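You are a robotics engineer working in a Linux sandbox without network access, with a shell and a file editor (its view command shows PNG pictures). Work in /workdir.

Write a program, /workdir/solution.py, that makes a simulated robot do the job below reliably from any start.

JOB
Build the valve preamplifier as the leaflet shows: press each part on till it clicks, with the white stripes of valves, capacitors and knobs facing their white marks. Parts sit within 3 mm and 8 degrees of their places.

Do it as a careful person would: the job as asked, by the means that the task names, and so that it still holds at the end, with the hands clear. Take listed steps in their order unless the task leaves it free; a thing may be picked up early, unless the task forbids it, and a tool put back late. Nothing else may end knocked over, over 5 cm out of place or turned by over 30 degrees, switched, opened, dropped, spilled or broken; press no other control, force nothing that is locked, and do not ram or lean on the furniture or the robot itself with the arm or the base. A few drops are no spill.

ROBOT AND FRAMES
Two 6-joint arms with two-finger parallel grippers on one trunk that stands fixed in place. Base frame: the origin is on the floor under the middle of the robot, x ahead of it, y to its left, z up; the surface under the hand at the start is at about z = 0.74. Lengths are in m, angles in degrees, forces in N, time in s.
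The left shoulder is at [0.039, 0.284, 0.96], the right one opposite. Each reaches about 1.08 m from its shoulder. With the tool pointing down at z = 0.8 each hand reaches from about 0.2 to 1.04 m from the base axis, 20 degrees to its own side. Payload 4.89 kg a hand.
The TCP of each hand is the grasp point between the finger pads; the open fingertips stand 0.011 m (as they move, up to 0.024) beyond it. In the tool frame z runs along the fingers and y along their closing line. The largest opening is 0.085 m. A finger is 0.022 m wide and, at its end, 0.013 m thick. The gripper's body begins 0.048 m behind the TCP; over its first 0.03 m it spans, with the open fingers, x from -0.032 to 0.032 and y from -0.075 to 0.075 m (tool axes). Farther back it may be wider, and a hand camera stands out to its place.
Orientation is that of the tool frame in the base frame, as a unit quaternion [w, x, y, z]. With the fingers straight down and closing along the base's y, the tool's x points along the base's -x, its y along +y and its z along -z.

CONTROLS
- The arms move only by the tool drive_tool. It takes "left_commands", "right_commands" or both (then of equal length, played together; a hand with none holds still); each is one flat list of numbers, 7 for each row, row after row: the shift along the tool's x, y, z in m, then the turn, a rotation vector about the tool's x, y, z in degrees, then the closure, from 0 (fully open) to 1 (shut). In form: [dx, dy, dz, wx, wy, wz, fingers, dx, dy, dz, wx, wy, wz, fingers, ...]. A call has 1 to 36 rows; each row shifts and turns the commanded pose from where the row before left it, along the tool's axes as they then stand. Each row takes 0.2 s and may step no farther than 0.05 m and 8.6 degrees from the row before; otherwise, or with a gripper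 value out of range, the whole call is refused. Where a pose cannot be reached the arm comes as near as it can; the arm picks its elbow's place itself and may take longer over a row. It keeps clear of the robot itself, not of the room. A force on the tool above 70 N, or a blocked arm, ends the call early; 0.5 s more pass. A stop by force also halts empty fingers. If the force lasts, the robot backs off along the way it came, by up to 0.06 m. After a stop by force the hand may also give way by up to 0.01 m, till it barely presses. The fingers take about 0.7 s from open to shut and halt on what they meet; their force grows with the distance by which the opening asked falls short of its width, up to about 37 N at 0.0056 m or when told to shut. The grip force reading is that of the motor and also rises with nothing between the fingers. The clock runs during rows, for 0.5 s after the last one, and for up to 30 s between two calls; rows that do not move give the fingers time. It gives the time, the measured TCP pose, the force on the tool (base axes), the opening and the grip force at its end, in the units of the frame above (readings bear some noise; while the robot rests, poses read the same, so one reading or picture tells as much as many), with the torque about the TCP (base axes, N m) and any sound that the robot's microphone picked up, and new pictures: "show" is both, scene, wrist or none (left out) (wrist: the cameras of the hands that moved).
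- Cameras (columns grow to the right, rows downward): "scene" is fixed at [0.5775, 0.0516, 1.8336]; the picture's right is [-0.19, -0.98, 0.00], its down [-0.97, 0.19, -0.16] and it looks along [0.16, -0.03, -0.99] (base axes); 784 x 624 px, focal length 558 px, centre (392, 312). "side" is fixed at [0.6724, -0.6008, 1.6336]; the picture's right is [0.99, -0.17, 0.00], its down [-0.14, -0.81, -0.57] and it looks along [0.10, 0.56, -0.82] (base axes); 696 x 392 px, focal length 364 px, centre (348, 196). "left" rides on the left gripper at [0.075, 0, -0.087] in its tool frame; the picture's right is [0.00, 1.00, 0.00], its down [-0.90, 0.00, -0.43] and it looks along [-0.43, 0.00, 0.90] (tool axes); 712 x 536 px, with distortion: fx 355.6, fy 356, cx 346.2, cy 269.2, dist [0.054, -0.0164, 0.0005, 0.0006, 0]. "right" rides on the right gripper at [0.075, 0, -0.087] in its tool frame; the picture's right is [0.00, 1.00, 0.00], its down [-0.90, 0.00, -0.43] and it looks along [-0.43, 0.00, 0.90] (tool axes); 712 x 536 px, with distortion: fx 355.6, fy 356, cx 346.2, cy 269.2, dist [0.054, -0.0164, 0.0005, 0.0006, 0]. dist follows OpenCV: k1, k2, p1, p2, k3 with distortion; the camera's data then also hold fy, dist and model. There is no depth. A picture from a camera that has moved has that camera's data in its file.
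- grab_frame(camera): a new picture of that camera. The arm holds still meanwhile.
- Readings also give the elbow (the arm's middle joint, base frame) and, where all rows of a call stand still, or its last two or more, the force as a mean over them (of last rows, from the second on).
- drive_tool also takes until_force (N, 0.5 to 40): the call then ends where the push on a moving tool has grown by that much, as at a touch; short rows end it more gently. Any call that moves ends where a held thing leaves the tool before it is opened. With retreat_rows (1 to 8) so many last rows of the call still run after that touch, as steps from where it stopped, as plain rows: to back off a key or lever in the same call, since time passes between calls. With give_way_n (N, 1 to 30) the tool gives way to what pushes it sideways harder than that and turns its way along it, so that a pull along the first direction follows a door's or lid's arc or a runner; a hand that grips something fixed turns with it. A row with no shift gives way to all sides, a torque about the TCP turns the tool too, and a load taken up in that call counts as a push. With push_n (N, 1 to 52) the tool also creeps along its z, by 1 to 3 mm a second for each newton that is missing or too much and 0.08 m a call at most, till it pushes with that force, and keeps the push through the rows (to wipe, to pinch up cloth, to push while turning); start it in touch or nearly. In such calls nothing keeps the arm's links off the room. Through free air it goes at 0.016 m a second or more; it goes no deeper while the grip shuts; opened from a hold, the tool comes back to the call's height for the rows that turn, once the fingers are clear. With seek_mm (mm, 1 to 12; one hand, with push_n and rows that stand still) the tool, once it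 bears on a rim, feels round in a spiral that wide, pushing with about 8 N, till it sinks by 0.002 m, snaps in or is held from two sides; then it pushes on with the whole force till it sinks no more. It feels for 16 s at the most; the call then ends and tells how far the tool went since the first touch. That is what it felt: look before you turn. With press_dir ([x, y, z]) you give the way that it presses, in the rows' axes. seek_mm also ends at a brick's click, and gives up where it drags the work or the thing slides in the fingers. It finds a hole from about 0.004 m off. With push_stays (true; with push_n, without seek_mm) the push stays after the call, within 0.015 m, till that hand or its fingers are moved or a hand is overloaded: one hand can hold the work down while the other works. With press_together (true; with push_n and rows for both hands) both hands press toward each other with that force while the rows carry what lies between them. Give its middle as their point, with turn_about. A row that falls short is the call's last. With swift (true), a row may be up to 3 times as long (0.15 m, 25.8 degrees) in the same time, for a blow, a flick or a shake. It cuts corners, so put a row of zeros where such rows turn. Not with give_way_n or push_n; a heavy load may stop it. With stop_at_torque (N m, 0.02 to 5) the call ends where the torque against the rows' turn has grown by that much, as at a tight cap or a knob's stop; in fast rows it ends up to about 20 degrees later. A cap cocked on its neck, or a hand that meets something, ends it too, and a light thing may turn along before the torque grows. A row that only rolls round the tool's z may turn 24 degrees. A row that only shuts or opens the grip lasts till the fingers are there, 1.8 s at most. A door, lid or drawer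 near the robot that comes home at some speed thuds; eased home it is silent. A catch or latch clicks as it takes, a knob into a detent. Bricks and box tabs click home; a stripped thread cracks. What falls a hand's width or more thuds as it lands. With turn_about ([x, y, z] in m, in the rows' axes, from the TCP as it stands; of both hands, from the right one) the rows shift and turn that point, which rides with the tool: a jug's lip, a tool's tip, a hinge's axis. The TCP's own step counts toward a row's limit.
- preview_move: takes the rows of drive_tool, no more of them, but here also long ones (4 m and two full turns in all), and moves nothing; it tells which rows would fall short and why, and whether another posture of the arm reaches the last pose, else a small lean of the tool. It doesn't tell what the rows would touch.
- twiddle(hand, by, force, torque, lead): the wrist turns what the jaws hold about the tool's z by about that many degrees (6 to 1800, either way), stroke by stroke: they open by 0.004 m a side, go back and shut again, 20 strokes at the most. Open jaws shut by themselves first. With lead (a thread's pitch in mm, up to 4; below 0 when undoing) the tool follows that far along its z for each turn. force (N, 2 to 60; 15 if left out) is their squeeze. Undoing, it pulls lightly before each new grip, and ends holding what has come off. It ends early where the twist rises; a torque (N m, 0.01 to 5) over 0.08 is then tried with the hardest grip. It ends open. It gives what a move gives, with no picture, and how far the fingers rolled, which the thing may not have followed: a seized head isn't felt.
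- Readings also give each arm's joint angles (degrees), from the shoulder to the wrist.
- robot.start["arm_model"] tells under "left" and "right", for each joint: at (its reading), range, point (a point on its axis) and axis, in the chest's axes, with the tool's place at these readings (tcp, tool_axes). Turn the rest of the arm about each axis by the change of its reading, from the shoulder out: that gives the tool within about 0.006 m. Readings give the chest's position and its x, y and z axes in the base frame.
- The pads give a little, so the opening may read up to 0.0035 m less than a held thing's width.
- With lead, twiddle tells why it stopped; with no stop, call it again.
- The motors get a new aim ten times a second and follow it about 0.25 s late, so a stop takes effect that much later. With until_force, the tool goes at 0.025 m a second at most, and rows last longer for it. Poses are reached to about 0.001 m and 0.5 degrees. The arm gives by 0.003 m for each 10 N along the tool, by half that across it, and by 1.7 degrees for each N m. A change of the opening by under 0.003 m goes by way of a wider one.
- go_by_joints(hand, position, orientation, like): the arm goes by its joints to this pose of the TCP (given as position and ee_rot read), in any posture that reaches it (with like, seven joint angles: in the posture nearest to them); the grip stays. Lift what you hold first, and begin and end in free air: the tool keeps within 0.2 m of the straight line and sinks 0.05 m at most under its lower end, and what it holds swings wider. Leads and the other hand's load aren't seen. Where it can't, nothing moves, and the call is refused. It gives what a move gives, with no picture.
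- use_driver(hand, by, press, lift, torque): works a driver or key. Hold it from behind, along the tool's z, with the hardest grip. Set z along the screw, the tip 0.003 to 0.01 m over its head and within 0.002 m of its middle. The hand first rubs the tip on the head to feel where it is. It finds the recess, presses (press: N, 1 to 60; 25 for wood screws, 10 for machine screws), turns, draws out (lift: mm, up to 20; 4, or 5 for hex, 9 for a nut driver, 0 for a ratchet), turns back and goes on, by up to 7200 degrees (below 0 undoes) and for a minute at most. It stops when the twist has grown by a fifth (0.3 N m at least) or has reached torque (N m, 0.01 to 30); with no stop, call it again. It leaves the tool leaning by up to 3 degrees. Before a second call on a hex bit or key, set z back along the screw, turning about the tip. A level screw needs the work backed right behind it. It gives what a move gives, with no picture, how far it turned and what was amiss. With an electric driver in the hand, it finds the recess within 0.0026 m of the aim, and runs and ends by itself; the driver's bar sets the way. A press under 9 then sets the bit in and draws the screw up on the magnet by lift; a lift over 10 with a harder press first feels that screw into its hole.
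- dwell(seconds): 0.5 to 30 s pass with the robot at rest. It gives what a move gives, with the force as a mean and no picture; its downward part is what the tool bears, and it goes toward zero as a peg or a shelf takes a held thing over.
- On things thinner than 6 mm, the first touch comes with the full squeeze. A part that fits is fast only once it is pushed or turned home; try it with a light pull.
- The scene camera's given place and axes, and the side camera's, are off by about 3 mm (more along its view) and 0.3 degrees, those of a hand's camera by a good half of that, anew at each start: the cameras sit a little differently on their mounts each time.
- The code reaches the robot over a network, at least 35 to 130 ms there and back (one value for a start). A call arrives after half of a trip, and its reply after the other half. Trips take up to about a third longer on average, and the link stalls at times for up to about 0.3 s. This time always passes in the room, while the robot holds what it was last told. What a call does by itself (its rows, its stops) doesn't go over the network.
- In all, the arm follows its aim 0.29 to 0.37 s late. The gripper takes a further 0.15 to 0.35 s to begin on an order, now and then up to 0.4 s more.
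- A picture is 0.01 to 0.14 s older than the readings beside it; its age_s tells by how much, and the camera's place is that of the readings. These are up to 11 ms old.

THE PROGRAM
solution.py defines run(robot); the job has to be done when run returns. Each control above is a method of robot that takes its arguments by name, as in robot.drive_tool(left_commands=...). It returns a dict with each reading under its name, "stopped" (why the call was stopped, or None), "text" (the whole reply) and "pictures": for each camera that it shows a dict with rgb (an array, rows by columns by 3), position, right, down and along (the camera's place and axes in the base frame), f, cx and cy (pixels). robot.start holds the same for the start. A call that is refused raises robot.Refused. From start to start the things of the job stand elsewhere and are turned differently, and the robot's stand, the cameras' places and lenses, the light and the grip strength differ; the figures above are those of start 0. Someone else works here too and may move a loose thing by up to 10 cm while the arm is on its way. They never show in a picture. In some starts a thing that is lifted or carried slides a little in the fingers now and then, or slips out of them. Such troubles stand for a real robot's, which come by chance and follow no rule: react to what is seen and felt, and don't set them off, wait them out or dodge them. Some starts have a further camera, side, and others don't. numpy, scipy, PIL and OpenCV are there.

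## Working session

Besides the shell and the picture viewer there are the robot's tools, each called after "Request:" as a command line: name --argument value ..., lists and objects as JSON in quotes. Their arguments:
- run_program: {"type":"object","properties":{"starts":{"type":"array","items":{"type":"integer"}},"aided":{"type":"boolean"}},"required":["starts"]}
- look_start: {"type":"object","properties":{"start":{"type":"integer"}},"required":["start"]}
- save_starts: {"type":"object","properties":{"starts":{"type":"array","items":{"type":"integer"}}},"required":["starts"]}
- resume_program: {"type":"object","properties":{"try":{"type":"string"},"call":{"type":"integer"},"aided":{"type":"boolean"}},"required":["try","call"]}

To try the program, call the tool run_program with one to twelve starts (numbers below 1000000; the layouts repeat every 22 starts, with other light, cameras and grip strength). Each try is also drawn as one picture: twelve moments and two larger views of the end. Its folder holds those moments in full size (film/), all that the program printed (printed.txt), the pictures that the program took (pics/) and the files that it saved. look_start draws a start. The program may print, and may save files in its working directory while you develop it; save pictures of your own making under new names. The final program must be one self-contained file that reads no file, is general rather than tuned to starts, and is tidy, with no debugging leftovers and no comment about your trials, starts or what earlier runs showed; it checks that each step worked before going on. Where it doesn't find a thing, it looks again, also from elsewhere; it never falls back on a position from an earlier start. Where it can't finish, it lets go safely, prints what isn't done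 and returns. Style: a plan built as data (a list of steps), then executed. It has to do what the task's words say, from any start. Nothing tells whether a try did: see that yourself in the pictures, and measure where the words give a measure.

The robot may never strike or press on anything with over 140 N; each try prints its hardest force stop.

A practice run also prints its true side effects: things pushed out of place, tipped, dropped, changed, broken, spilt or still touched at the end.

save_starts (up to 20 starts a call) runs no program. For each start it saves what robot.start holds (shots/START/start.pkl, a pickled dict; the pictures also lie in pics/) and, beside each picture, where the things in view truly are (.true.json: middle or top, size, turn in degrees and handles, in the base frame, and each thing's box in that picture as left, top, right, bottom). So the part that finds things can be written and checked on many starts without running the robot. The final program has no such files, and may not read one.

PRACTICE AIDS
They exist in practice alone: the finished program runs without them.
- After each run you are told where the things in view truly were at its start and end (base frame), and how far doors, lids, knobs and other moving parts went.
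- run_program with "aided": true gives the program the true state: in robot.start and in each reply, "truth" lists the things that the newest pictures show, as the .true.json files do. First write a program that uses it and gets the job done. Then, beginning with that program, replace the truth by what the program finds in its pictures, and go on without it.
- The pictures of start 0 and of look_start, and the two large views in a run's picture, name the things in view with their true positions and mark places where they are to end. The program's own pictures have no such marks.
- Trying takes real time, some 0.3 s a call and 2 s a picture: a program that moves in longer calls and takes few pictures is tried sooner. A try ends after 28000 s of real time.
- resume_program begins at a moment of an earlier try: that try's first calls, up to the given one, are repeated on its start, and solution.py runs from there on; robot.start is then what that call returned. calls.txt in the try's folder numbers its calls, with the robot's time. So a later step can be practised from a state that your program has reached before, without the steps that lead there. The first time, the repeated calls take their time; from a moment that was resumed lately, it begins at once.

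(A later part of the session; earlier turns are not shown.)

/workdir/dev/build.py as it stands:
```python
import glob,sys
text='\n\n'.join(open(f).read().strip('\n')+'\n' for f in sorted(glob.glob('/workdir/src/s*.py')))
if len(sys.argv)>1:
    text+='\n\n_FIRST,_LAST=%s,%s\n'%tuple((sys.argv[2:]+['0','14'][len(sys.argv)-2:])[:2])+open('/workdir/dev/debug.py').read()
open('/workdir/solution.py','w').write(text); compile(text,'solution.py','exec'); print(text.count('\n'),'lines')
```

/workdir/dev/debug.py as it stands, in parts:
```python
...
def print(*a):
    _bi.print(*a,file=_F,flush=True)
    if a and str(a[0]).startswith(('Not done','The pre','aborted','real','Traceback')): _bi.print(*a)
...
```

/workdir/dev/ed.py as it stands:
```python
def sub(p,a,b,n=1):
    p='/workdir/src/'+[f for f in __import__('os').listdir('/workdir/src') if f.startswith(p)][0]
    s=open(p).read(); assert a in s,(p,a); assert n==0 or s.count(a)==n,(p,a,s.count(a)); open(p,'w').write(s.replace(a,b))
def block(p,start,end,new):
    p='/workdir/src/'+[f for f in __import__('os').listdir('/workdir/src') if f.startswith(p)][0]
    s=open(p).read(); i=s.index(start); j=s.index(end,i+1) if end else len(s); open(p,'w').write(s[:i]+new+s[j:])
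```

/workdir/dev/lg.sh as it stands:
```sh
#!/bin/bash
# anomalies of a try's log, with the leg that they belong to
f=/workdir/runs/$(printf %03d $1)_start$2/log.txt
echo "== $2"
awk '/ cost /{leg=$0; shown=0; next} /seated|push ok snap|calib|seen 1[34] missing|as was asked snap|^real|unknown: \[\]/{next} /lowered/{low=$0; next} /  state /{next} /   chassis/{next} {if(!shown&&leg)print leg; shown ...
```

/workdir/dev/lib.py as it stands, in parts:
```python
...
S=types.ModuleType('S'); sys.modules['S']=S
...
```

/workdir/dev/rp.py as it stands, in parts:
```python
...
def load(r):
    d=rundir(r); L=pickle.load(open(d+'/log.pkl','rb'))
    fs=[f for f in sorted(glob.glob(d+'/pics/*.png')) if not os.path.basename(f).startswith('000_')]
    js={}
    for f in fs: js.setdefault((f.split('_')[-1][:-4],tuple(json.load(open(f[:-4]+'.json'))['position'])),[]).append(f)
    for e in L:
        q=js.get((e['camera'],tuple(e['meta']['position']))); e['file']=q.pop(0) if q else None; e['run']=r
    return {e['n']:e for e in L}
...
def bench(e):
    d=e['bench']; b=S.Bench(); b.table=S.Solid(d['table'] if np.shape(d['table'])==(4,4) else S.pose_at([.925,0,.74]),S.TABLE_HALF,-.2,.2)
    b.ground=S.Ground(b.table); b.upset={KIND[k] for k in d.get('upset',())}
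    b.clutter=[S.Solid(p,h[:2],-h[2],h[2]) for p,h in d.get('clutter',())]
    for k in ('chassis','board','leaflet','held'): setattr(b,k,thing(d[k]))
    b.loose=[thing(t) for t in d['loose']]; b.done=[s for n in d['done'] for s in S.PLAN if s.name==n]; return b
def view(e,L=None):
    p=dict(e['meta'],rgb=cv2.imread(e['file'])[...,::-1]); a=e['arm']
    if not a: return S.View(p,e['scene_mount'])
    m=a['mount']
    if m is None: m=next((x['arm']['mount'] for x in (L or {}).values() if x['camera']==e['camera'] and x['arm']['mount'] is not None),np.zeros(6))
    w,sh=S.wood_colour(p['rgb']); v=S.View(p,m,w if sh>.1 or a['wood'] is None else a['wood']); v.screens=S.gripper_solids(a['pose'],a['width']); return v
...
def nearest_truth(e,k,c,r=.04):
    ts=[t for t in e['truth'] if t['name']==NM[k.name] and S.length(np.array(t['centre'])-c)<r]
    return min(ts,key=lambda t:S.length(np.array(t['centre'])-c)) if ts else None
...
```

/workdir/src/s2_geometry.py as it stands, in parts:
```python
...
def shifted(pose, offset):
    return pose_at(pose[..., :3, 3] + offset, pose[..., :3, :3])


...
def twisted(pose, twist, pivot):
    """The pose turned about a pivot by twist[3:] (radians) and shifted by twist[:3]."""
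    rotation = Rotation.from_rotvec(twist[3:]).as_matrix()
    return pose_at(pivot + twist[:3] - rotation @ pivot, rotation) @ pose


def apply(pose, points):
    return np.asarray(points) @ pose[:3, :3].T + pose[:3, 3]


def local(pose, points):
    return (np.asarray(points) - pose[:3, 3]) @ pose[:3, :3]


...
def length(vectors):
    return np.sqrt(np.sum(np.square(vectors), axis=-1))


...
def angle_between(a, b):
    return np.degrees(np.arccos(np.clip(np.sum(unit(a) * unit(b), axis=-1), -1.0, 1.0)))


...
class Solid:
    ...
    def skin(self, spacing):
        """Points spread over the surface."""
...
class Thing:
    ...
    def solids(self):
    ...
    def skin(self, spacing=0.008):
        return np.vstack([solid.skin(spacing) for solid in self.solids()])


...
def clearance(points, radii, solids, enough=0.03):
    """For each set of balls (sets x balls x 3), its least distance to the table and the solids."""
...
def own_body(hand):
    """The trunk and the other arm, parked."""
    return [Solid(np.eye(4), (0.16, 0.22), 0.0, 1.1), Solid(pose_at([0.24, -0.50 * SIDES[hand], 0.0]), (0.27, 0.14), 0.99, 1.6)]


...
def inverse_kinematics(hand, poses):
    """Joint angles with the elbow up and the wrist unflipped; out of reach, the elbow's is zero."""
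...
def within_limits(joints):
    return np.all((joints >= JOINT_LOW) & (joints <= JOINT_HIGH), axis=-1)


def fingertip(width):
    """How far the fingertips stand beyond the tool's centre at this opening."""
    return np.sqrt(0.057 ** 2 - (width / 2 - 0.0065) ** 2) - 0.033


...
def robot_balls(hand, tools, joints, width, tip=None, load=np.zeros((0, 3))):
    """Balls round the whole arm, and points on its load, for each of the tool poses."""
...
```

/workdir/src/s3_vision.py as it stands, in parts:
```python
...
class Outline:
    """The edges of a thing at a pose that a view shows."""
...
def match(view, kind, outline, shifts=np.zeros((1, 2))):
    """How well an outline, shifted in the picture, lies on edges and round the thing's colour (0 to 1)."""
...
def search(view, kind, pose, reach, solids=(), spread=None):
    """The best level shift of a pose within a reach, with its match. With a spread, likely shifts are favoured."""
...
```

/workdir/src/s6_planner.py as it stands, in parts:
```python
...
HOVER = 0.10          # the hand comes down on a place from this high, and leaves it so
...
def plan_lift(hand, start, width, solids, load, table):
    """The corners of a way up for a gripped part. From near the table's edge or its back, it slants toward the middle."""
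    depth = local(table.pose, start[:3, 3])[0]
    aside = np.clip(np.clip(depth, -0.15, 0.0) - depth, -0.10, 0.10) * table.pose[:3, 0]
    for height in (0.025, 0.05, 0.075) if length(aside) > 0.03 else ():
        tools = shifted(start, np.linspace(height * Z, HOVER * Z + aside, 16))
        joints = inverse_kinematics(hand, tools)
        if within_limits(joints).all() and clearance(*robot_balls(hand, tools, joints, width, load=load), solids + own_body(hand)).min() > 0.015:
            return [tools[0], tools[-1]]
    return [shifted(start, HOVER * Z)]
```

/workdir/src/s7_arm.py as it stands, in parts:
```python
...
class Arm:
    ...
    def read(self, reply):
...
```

```bash
cd /workdir; python3 - <<'E'
import sys; sys.path.insert(0,'/workdir/dev')
from ed import *
sub('s6','''    for height in (0.025, 0.05, 0.075) if length(aside) > 0.03 else ():
        tools = shifted(start, np.linspace(height * Z, HOVER * Z + aside, 16))
        joints = inverse_kinematics(hand, tools)
        if within_limits(joints).all() and clearance(*robot_balls(hand, tools, joints, width, load=load), solids + own_body(hand)).min() > 0.015:
            return [tools[0], tools[-1]]
''','''    for height, share in ((0.025, 1.0), (0.05, 1.0), (0.025, 0.5), (0.075, 1.0), (0.05, 0.5), (0.075, 0.5)):
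        tools = shifted(start, np.linspace(height * Z, HOVER * Z + share * aside, 16))
        joints = inverse_kinematics(hand, tools)
        gaps = clearance(*robot_balls(hand, tools, joints, width, load=load), solids + own_body(hand))
        if share * length(aside) > 0.03 and within_limits(joints).all() and gaps.min() > 0.015:
            return [tools[0], tools[-1]]
''')
E
python3 dev/build.py
dev/dv <<'E'
from rp import *
import pickle,collections,time
C=collections.Counter(); T=0
for r,n,hand,start,e in pickle.load(open('/tmp/legs.pkl','rb')):
    b=bench(e); k=b.held.kind; load=e['arm']['load']; sk=S.Thing(k,load).skin(.02); s0=S.shifted(start,-S.HOVER*S.Z)
    t=time.time(); w=S.plan_lift(hand,s0,e['arm']['width'],b.solids(),sk,b.table); T=max(T,time.time()-t); ins=S.local(b.table.pose,s0[:3,3])[0]+.32
    if ins<.06: C[(float(round(w[0][2,3]-s0[2,3],3)),float(round(S.length((w[-1]-s0)[:2,3]),2)))]+=1
print(sorted(C.items()),T)
E
W=170 dev/lg.sh 22 167 60; W=170 dev/lg.sh 22 174 50
```

```text
2404 lines
[((0.025, 0.05), 11), ((0.025, 0.1), 30), ((0.05, 0.05), 3), ((0.05, 0.1), 17), ((0.075, 0.05), 6), ((0.075, 0.1), 8), ((0.1, 0.0), 6)] 0.07558917999267578
== 167
 43 129 prepared; unknown: [('capacitor[1.03, -0.023, 0.753]L', True, False)]
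 43 129 valve V2: capacitor[1.03, -0.023, 0.753]L right NUDGE lean 38 axis -80 way [-13.4, 73.8, 0.0] cost 0
 50 161 nudged, expect capacitor[1.017, 0.05, 0.753]L truth [([1.022, 0.053, 0.753], -176.0, 90)]
235 671 right capacitor: capacitor[0.671, 0.254, 0.753]L left tilt 60 h 34 w 26 seat cost 2.9
244 695 lowered 4.4 err[6.0, 10.0, 1.0] yaw-73 tilt0/22
245 712 l push F [3.8, -1.2, 8.5] w 0.0267 [-0.0043, -0.0034, -0.0014]
246 714 bore down 20.0 depth 2.7 went [-0.6, -0.5, -3.6] [ 0. 0.4 -0.2] False True
249 735 l push F [2.6, 0.5, 7.7] w 0.0 [-0.0074, -0.0013, 0.0]
251 738 draw out 0.015 True [ 0.5 0.9 -0.6]
254 742 lowered 0.1 notruth
Setback: right capacitor did not click
257 748 seen +capacitor[0.695, -0.103, 0.808]L
267 776 right capacitor: capacitor[0.693, -0.106, 0.808]L right NUDGE lean 28 axis -177 way [-15.0, -0.8, 0.0] cost 0
274 806 nudged, expect capacitor[0.679, -0.106, 0.808]L truth [([0.695, -0.106, 0.807], -83.0, 90)]
280 819 right capacitor: capacitor[0.689, -0.106, 0.809]L left NUDGE lean 28 axis -172 way [-14.9, -2.0, 0.0] cost 0
288 859 nudged, expect capacitor[0.674, -0.108, 0.809]L truth [([0.692, -0.106, 0.807], -83.0, 90)]
304 899 right capacitor: capacitor[0.686, -0.107, 0.808]L left tilt 87 h 16 w 53 to [0.881, 0.265, 0.753]L cost 24.9
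Setback: did not get down to the capacitor
326 979 right capacitor: capacitor[0.677, -0.101, 0.808]L left tilt 45 h 41 w 26 to [0.703, 0.155, 0.756] cost 5.6
339 1010 lowered 15.3 err[3.0, 1.0, 4.0] yaw26 tilt0/2
340 1018 l push ok F [-0.5, -0.4, 0.0] w 0.0265 [0.0034, -0.0017, -0.0094]
400 1159 knob LEVEL: black knob[0.981, -0.392, 0.75] right tilt 15 h 31 w 34 seat cost 0.8
The preamplifier is built.
== 174
 45 142 prepared; unknown: [('capacitor[0.686, 0.417, 0.753]L', True, False), ('capacitor[0.967, 0.176, 0.753]L', True, False)]
160 471 shield V3: shield[1.005, -0.28, 0.774] right tilt 30 h 61 w 44 seat cost 0.3
166 492 r the held thing left the tool F [0.2, -0.4, 0.0] w 0.0002
Setback: the shield has left the fingers
169 499 seen +shield[0.907, -0.297, 0.774]
184 539 shield V3: shield[0.758, -0.165, 0.762]L right tilt 30 h 61 w 44 seat cost 0.7
200 576 bore down 20.0 depth -0.1 went [0.7, -0.5, -5.1] [-1.7 2.8 1.6] False False
202 578 draw out 0.0175 True [ 0.1 0.7 -0.9]
Setback: shield V3 did not click
296 819 right capacitor: capacitor[0.686, 0.418, 0.753]L left tilt 45 h 38 w 26 to [0.738, 0.359, 0.756] cost 7.8
293 812 lowered 8.1 err[0.0, -0.0, -0.0] yaw0 tilt0/0
Setback: did not get down to the capacitor
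309 850 right capacitor: capacitor[0.686, 0.418, 0.753]L left tilt 45 h 38 w 26 to [0.738, 0.359, 0.756] cost 11.8
Setback: did not get down to the capacitor
375 1012 knob BASS: red knob[0.673, 0.047, 0.75] left tilt 0 h 32 w 26 seat cost 0.6
382 1028 l the held thing left the tool thud F [0.3, 0.5, -0.3] w 0.0
Setback: the left arm was stopped on its way
385 1034 seen +red knob[0.705, 0.031, 0.75]
392 1054 knob BASS: red knob[0.758, -0.257, 0.75] right tilt 15 h 32 w 26 seat cost 0.7
400 1072 turned in hand 4.1
466 1214 knob LEVEL: black knob[1.026, -0.172, 0.75] right tilt 30 h 30 w 34 seat cost 1.4
The preamplifier is built.
```

```bash
cd /workdir; python3 - <<'E'
import glob,re,numpy as np,collections
N=collections.Counter()
for f in sorted(glob.glob('runs/0*/log.txt')):
    if int(f[5:8])<12: continue
    lines=open(f).read().split('\n'); leg=None
    for i,l in enumerate(lines):
        if ' cost ' in l: leg=l; first=True
        m=re.search(r'lowered (\S+) err\[(.*?)\] yaw(\S+) tilt(\d+)/(\d+)',l)
        if m and leg and first:
            first=False
            kn=re.search(r': (.*?)\[',leg).group(1); N[kn]+=1
            e=np.array(eval(m.group(2))); t=abs(int(m.group(4))-int(m.group(5)))
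            if kn=='shield': t=min(t,abs(180-t))
            yaw=float(m.group(3)); 
            if 'transf' in kn: yaw=(yaw+90)%180-90
            if kn=='shield' or ' seat ' not in leg: yaw=0
            if np.hypot(*e[:2])>3.5 or t>6 or abs(e[2])>6 or abs(yaw)>7:
                nxt=[x for x in lines[i+1:i+14]]
                k=next((j for j,x in enumerate(nxt) if ' cost ' in x),len(nxt))
                res='; '.join(re.sub(r'\s+',' ',x)[:40] for x in nxt[:k] if 'Setback' in x or 'draw out' in x)
                print(f[5:-8],kn[:9],'L' if ']L ' in leg.split('tilt')[0] else 'U',re.search(r'tilt \d+ h \d+',leg).group(0),'seat' if ' seat ' in leg else 'rest',m.group(0)[8:],'|',res)
print(N)
E
```

```text
012_start70 capacitor L tilt 30 h 41 rest 0.4 err[-0.0, -1.0, -11.0] yaw-127 tilt0/180 | 
012_start72 valve U tilt 45 h 48 rest 2.5 err[2.0, -3.0, 2.0] yaw-86 tilt0/0 | 
012_start72 capacitor L tilt 90 h 5 rest -5.5 err[0.0, 0.0, -7.0] yaw-93 tilt90/93 | 
012_start81 capacitor L tilt 60 h 33 seat 11.4 err[-0.0, 0.0, 1.0] yaw-13 tilt0/1 | Setback: right capacitor did not click
012_start83 capacitor L tilt 60 h 33 rest -0.6 err[-2.0, -3.0, -1.0] yaw-30 tilt0/4 | 
013_start107 capacitor L tilt 84 h 16 rest -0.2 err[-5.0, 3.0, 0.0] yaw-82 tilt90/89 | 
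013_start89 capacitor L tilt 60 h 34 seat 11.1 err[0.0, -0.0, -0.0] yaw-163 tilt0/0 | Setback: right capacitor did not click
013_start91 capacitor U tilt 15 h 34 seat 10.5 err[1.0, 0.0, 0.0] yaw-12 tilt0/0 | 
013_start92 shield U tilt 0 h 62 seat 14.6 err[-0.0, -1.0, 16.0] yaw13 tilt0/1 | 
013_start95 capacitor L tilt 60 h 34 seat 11.6 err[-0.0, -0.0, 2.0] yaw8 tilt0/1 | 
013_start99 capacitor L tilt 60 h 34 rest 13.0 err[-1.0, -4.0, 1.0] yaw-5 tilt0/11 | 
015_start138 shield U tilt 15 h 62 seat 37.6 err[1.0, 0.0, 24.0] yaw-158 tilt0/2 | 
016_start148 shield U tilt 15 h 62 seat 37.6 err[-0.0, 1.0, 25.0] yaw-159 tilt0/1 | 
016_start149 capacitor L tilt 75 h 27 rest 6.1 err[-2.0, -5.0, -2.0] yaw-53 tilt0/24 | 
016_start151 capacitor L tilt 84 h 16 rest 0.3 err[-3.0, -6.0, 0.0] yaw-78 tilt90/88 | 
016_start153 yellow tr L tilt 117 h 19 rest 2.8 err[-3.0, 7.0, 2.0] yaw135 tilt90/91 | 
016_start153 capacitor U tilt 0 h 35 seat 17.2 err[-1.0, -0.0, 7.0] yaw-3 tilt0/0 | 
018_start155 capacitor L tilt 60 h 34 rest 1.7 err[-0.0, 4.0, 2.0] yaw-2 tilt0/5 | 
019_start155 valve U tilt 0 h 50 seat 12.3 err[0.0, 0.0, 1.0] yaw10 tilt0/0 |  91 263 draw out 0.004 True [ 0.1 -0.7 0;  98 288 draw out 0.005 True [0.4 0.3 0.7
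019_start157 valve U tilt 0 h 50 seat 16.8 err[-0.0, 1.0, 7.0] yaw3 tilt0/0 | 
021_start155 green tra U tilt 0 h 45 seat 17.1 err[-1.0, 1.0, 7.0] yaw-180 tilt0/1 | 
022_start167 capacitor L tilt 60 h 34 seat 4.4 err[6.0, 10.0, 1.0] yaw-73 tilt0/22 | 251 738 draw out 0.015 True [ 0.5 0.9 -0; Setback: right capacitor did not click
022_start170 red knob U tilt 0 h 32 seat 16.4 err[6.0, 1.0, 4.0] yaw-3 tilt0/0 | 
022_start173 capacitor L tilt 84 h 16 rest -0.2 err[-2.0, -5.0, -1.0] yaw-77 tilt90/88 | 
Counter({'valve': 353, 'capacitor': 346, 'shield': 251, 'black knob': 178, 'red knob': 174, 'yellow transformer': 110, 'green transformer': 102})
```

```bash
cd /workdir; sed -n '/^class Outline/,/^def end_verdict/p' src/s3_vision.py; cat > dev/t_held.py <<'E'
from rp import *
import pickle
R=[]
for d in sorted(glob.glob('/workdir/runs/0*/pics')):
    d=os.path.dirname(d)
    if not os.path.exists(d+'/log.pkl'): continue
    r=(int(os.path.basename(d)[:3]),int(d.split('start')[1]))
    if r[0]<18: continue
    L=load(r)
    for n,e in L.items():
        if 'deliver' not in e['by'] or not e['file']: continue
        b=bench(e); k=b.held.kind; tool=e['arm']['pose']; P=tool@e['arm']['load']; v=view(e,L)
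        t=nearest_truth(e,k,S.apply(P,[0,0,(k.height-k.pins)/2]))
        pivot=S.apply(tool,[0,0,S.fingertip(e['arm']['width'])-.006])
        sc=np.array([[S.match(v,k,S.Outline(v,k,S.twisted(P,np.r_[-drop*S.Z,np.radians(a)*tool[:3,1]],pivot)))[0] for a in range(-30,31,10)] for drop in (0,.004,.008,.014,.022)],float).reshape(5,7)
        R.append(dict(r=r,n=n,e=e,k=k.name,sc=sc,share=S.Outline(v,k,P).share,tilt=t and t['tilt']-S.angle_between(P[:3,2],S.Z),err=t and S.apply(P,[0,0,(k.height-k.pins)/2])-t['centre']))
pickle.dump(R,open('/tmp/held.pkl','wb'))
for k in S.KINDS:
    A=[x for x in R if x['k']==k.name]; s=np.array([x['sc'][:,3].max() for x in A]); g=np.array([x['sc'].max()-x['sc'][:,3].max() for x in A])
    print(k.name,len(A),'score pct',np.percentile(s,[0,2,10,50]).round(2),'gain top',[(A[i]['r'],A[i]['n'],round(g[i],2),round(s[i],2),A[i]['tilt'] is not None and round(A[i]['tilt'])) for i in np.argsort(-g)[:3]])
E
dev/dv t_held.py | sed 's/np.float64//g'
```

```text
class Outline:
    """The edges of a thing at a pose that a view shows."""

    def __init__(self, view, kind, pose, solids=()):
        eye = local(pose, view.eye)
        rows = edges_of(kind, eye)
        points = apply(pose, rows[:, :3])
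        seen = view.sees(points, solids)
        self.share = seen.mean()
        rows, self.points = rows[seen], points[seen]
        self.pixels = view.project(self.points)
        tangent = unit(view.project(self.points + 1e-4 * rows[:, 3:6] @ pose[:3, :3].T) - self.pixels)
        self.normals = tangent[:, ::-1] * [1.0, -1.0]
        middle = apply(pose, [0.0, 0.0, kind.height / 2])
        self.normals *= np.where(np.sum(self.normals * (self.pixels - view.project(middle)), axis=1) < 0, -1, 1)[:, None]
        self.outer = rows[:, 6] > 0.5
        self.on_plate = (rows[self.outer, 2] < 0.002) & (eye[2] < 0.0 and kind in TRANSFORMERS)    # its dark underside shows
        self.span = 2 * min(*kind.half, 0.02) * view.scale(middle)


def match(view, kind, outline, shifts=np.zeros((1, 2))):
    """How well an outline, shifted in the picture, lies on edges and round the thing's colour (0 to 1)."""
    if outline.outer.sum() < 8:
        return np.zeros(len(shifts))
    pixels = outline.pixels + shifts[:, None]
    edge = ramp(view.edge_strength(pixels, outline.normals), 0.008, 0.05).mean(axis=1)
    offsets = np.array([-max(0.1 * outline.span, 1.2), -0.3 * outline.span, max(0.1 * outline.span, 2.0)])
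    rings = pixels[:, outline.outer] + outline.normals[outline.outer] * offsets[:, None, None, None]
    own, second = sample(view.likeness(kind.colour), rings), sample(view.likeness(kind.second_colour), rings[:2])
    if outline.on_plate.any():
        own[:2] = np.maximum(own[:2], outline.on_plate * sample(view.likeness('dark'), rings[:2]))
    inside = np.maximum(own[:2], 0.75 * second).mean(axis=(0, 2)) * ramp(own[:2].mean(axis=(0, 2)), -0.02, 0.08)
    return 0.45 * edge + 0.55 * np.maximum(inside - 0.7 * own[2].mean(axis=1), 0.0)


def strangeness(offsets, spread):
    """How many standard deviations long level offsets are."""
    return np.sqrt(np.sum((offsets[..., :2] @ np.linalg.inv(spread)) * offsets[..., :2], axis=-1))


def search(view, kind, pose, reach, solids=(), spread=None):
    """The best level shift of a pose within a reach, with its match. With a spread, likely shifts are favoured."""
    outline = Outline(view, kind, pose, solids)
    if outline.share < 0.3:
        return 0.0, pose
    middle = apply(pose, [0.0, 0.0, kind.height / 2])
    span = reach * view.scale(middle)
    shifts = square_grid(span, max(span / (7.0 if spread is None else 14.0), 1.0)).reshape(-1, 2)
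    offsets = view.on_level(view.project(middle) + shifts, middle[2]) - middle
    shifts, offsets = (rows[length(offsets) < 1.5 * reach] for rows in (shifts, offsets))
    scores = match(view, kind, outline, shifts)
    if spread is not None:
        scores -= np.minimum(0.006 * strangeness(offsets, spread) ** 2, 0.1)
    return scores.max(), shifted(pose, offsets[scores.argmax()])


LEVEL_FREEDOM = np.diag([0.005, 0.005, 0.0, 0.0, 0.0, 0.1])
FULL_FREEDOM = np.diag([0.005, 0.005, 0.004, 0.15, 0.15, 0.15])


def snap_to_edges(view, kind, pose, freedom, solids=(), ranges=(4.0, 3.0, 2.0, 1.5, 1.5)):
    """Moves a pose till its outline lies on the picture's edges.

    The columns of 'freedom' are the twists that it may make, each of a likely size.
    """
    start, pivot, amounts = pose, apply(pose, [0.0, 0.0, kind.height / 2]), np.zeros(freedom.shape[1])
    for reach in ranges:
        outline = Outline(view, kind, pose, solids)
        if len(outline.points) < 12:
            break
        offsets, normals = np.arange(-reach - 0.5, reach + 0.6, 0.25), outline.normals[:, None]
        strength = view.edge_strength(outline.pixels[:, None] + offsets[:, None] * normals, normals)
        is_peak = (strength[:, 1:-1] >= strength[:, :-2]) & (strength[:, 1:-1] > strength[:, 2:])
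        merit = is_peak * np.sqrt(strength[:, 1:-1]) * np.exp(-0.5 * (offsets[1:-1] / reach) ** 2)
        peak = merit.argmax(axis=1) + 1
        around = np.take_along_axis(strength, np.clip(peak[:, None] + np.arange(-4, 5), 0, len(offsets) - 1), axis=1)
        bulk = np.maximum(around - 0.8 * around[:, 4:5], 1e-9)
        misses = offsets[peak] + 0.25 * (bulk @ np.arange(-4, 5)) / bulk.sum(axis=1)
        trust = is_peak.any(axis=1) * ramp(around[:, 4], 0.008, 0.05) * np.where(outline.outer, 1.0, 0.5)
        motions = freedom[:3].T[:, None] + cross(freedom[3:].T[:, None], outline.points - pivot)
        jacobian = np.sum((view.project(outline.points + 0.01 * motions) - outline.pixels) * outline.normals, axis=-1).T * 100
        step = np.zeros_like(amounts)
        for _ in range(4):
            weights = trust / (1 + ((misses - jacobian @ step) / (0.3 * reach)) ** 2)
            step = np.linalg.solve(jacobian.T @ (jacobian * weights[:, None]) + np.eye(len(step)),
                                   jacobian.T @ (weights * misses) - amounts)
        amounts += step
        pose = twisted(start, freedom @ amounts, pivot)
    return match(view, kind, Outline(view, kind, pose, solids))[0], pose


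# ------------------------------------------------------------------ stripes and ends

def end_verdict(view, kind, pose, solids):
capacitor 120 score pct [0.47 0.61 0.68 0.76] gain top [((18, 163), 208, (0.27), (0.6), 0), ((18, 159), 261, (0.18), (0.62), 0), ((22, 167), 334, (0.18), (0.47), 2)]
green transformer 34 score pct [0.7  0.72 0.75 0.85] gain top [((19, 157), 205, (0.11), (0.85), 1), ((18, 162), 142, (0.08), (0.73), 0), ((22, 166), 161, (0.06), (0.75), 0)]
yellow transformer 40 score pct [0.58 0.64 0.72 0.87] gain top [((19, 163), 186, (0.19), (0.58), 0), ((18, 163), 164, (0.13), (0.66), 0), ((22, 168), 79, (0.05), (0.79), 1)]
red knob 63 score pct [0.76 0.82 0.86 0.94] gain top [((22, 177), 305, (0.07), (0.76), 0), ((18, 157), 299, (0.06), (0.83), 0), ((22, 167), 365, (0.04), (0.82), 0)]
shield 91 score pct [0.71 0.77 0.83 0.9 ] gain top [((18, 154), 136, (0.0), (0.94), 0), ((18, 154), 149, (0.0), (0.96), 0), ((18, 154), 163, (0.0), (0.91), 1)]
black knob 65 score pct [0.55 0.58 0.64 0.73] gain top [((18, 156), 330, (0.17), (0.59), 1), ((18, 154), 327, (0.12), (0.65), 0), ((22, 167), 408, (0.11), (0.55), 0)]
valve 99 score pct [0.43 0.5  0.59 0.69] gain top [((18, 155), 100, (0.18), (0.61), 0), ((22, 177), 102, (0.16), (0.63), 0), ((18, 159), 85, (0.16), (0.59), 0)]
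```

```bash
cd /workdir; rm -rf /tmp/src_v17; cp -r src /tmp/src_v17; python3 dev/build.py debug; df -h /workdir | tail -1
```

```text
2516 lines
/dev/vda        252G  3.7G   78G   5% /
```

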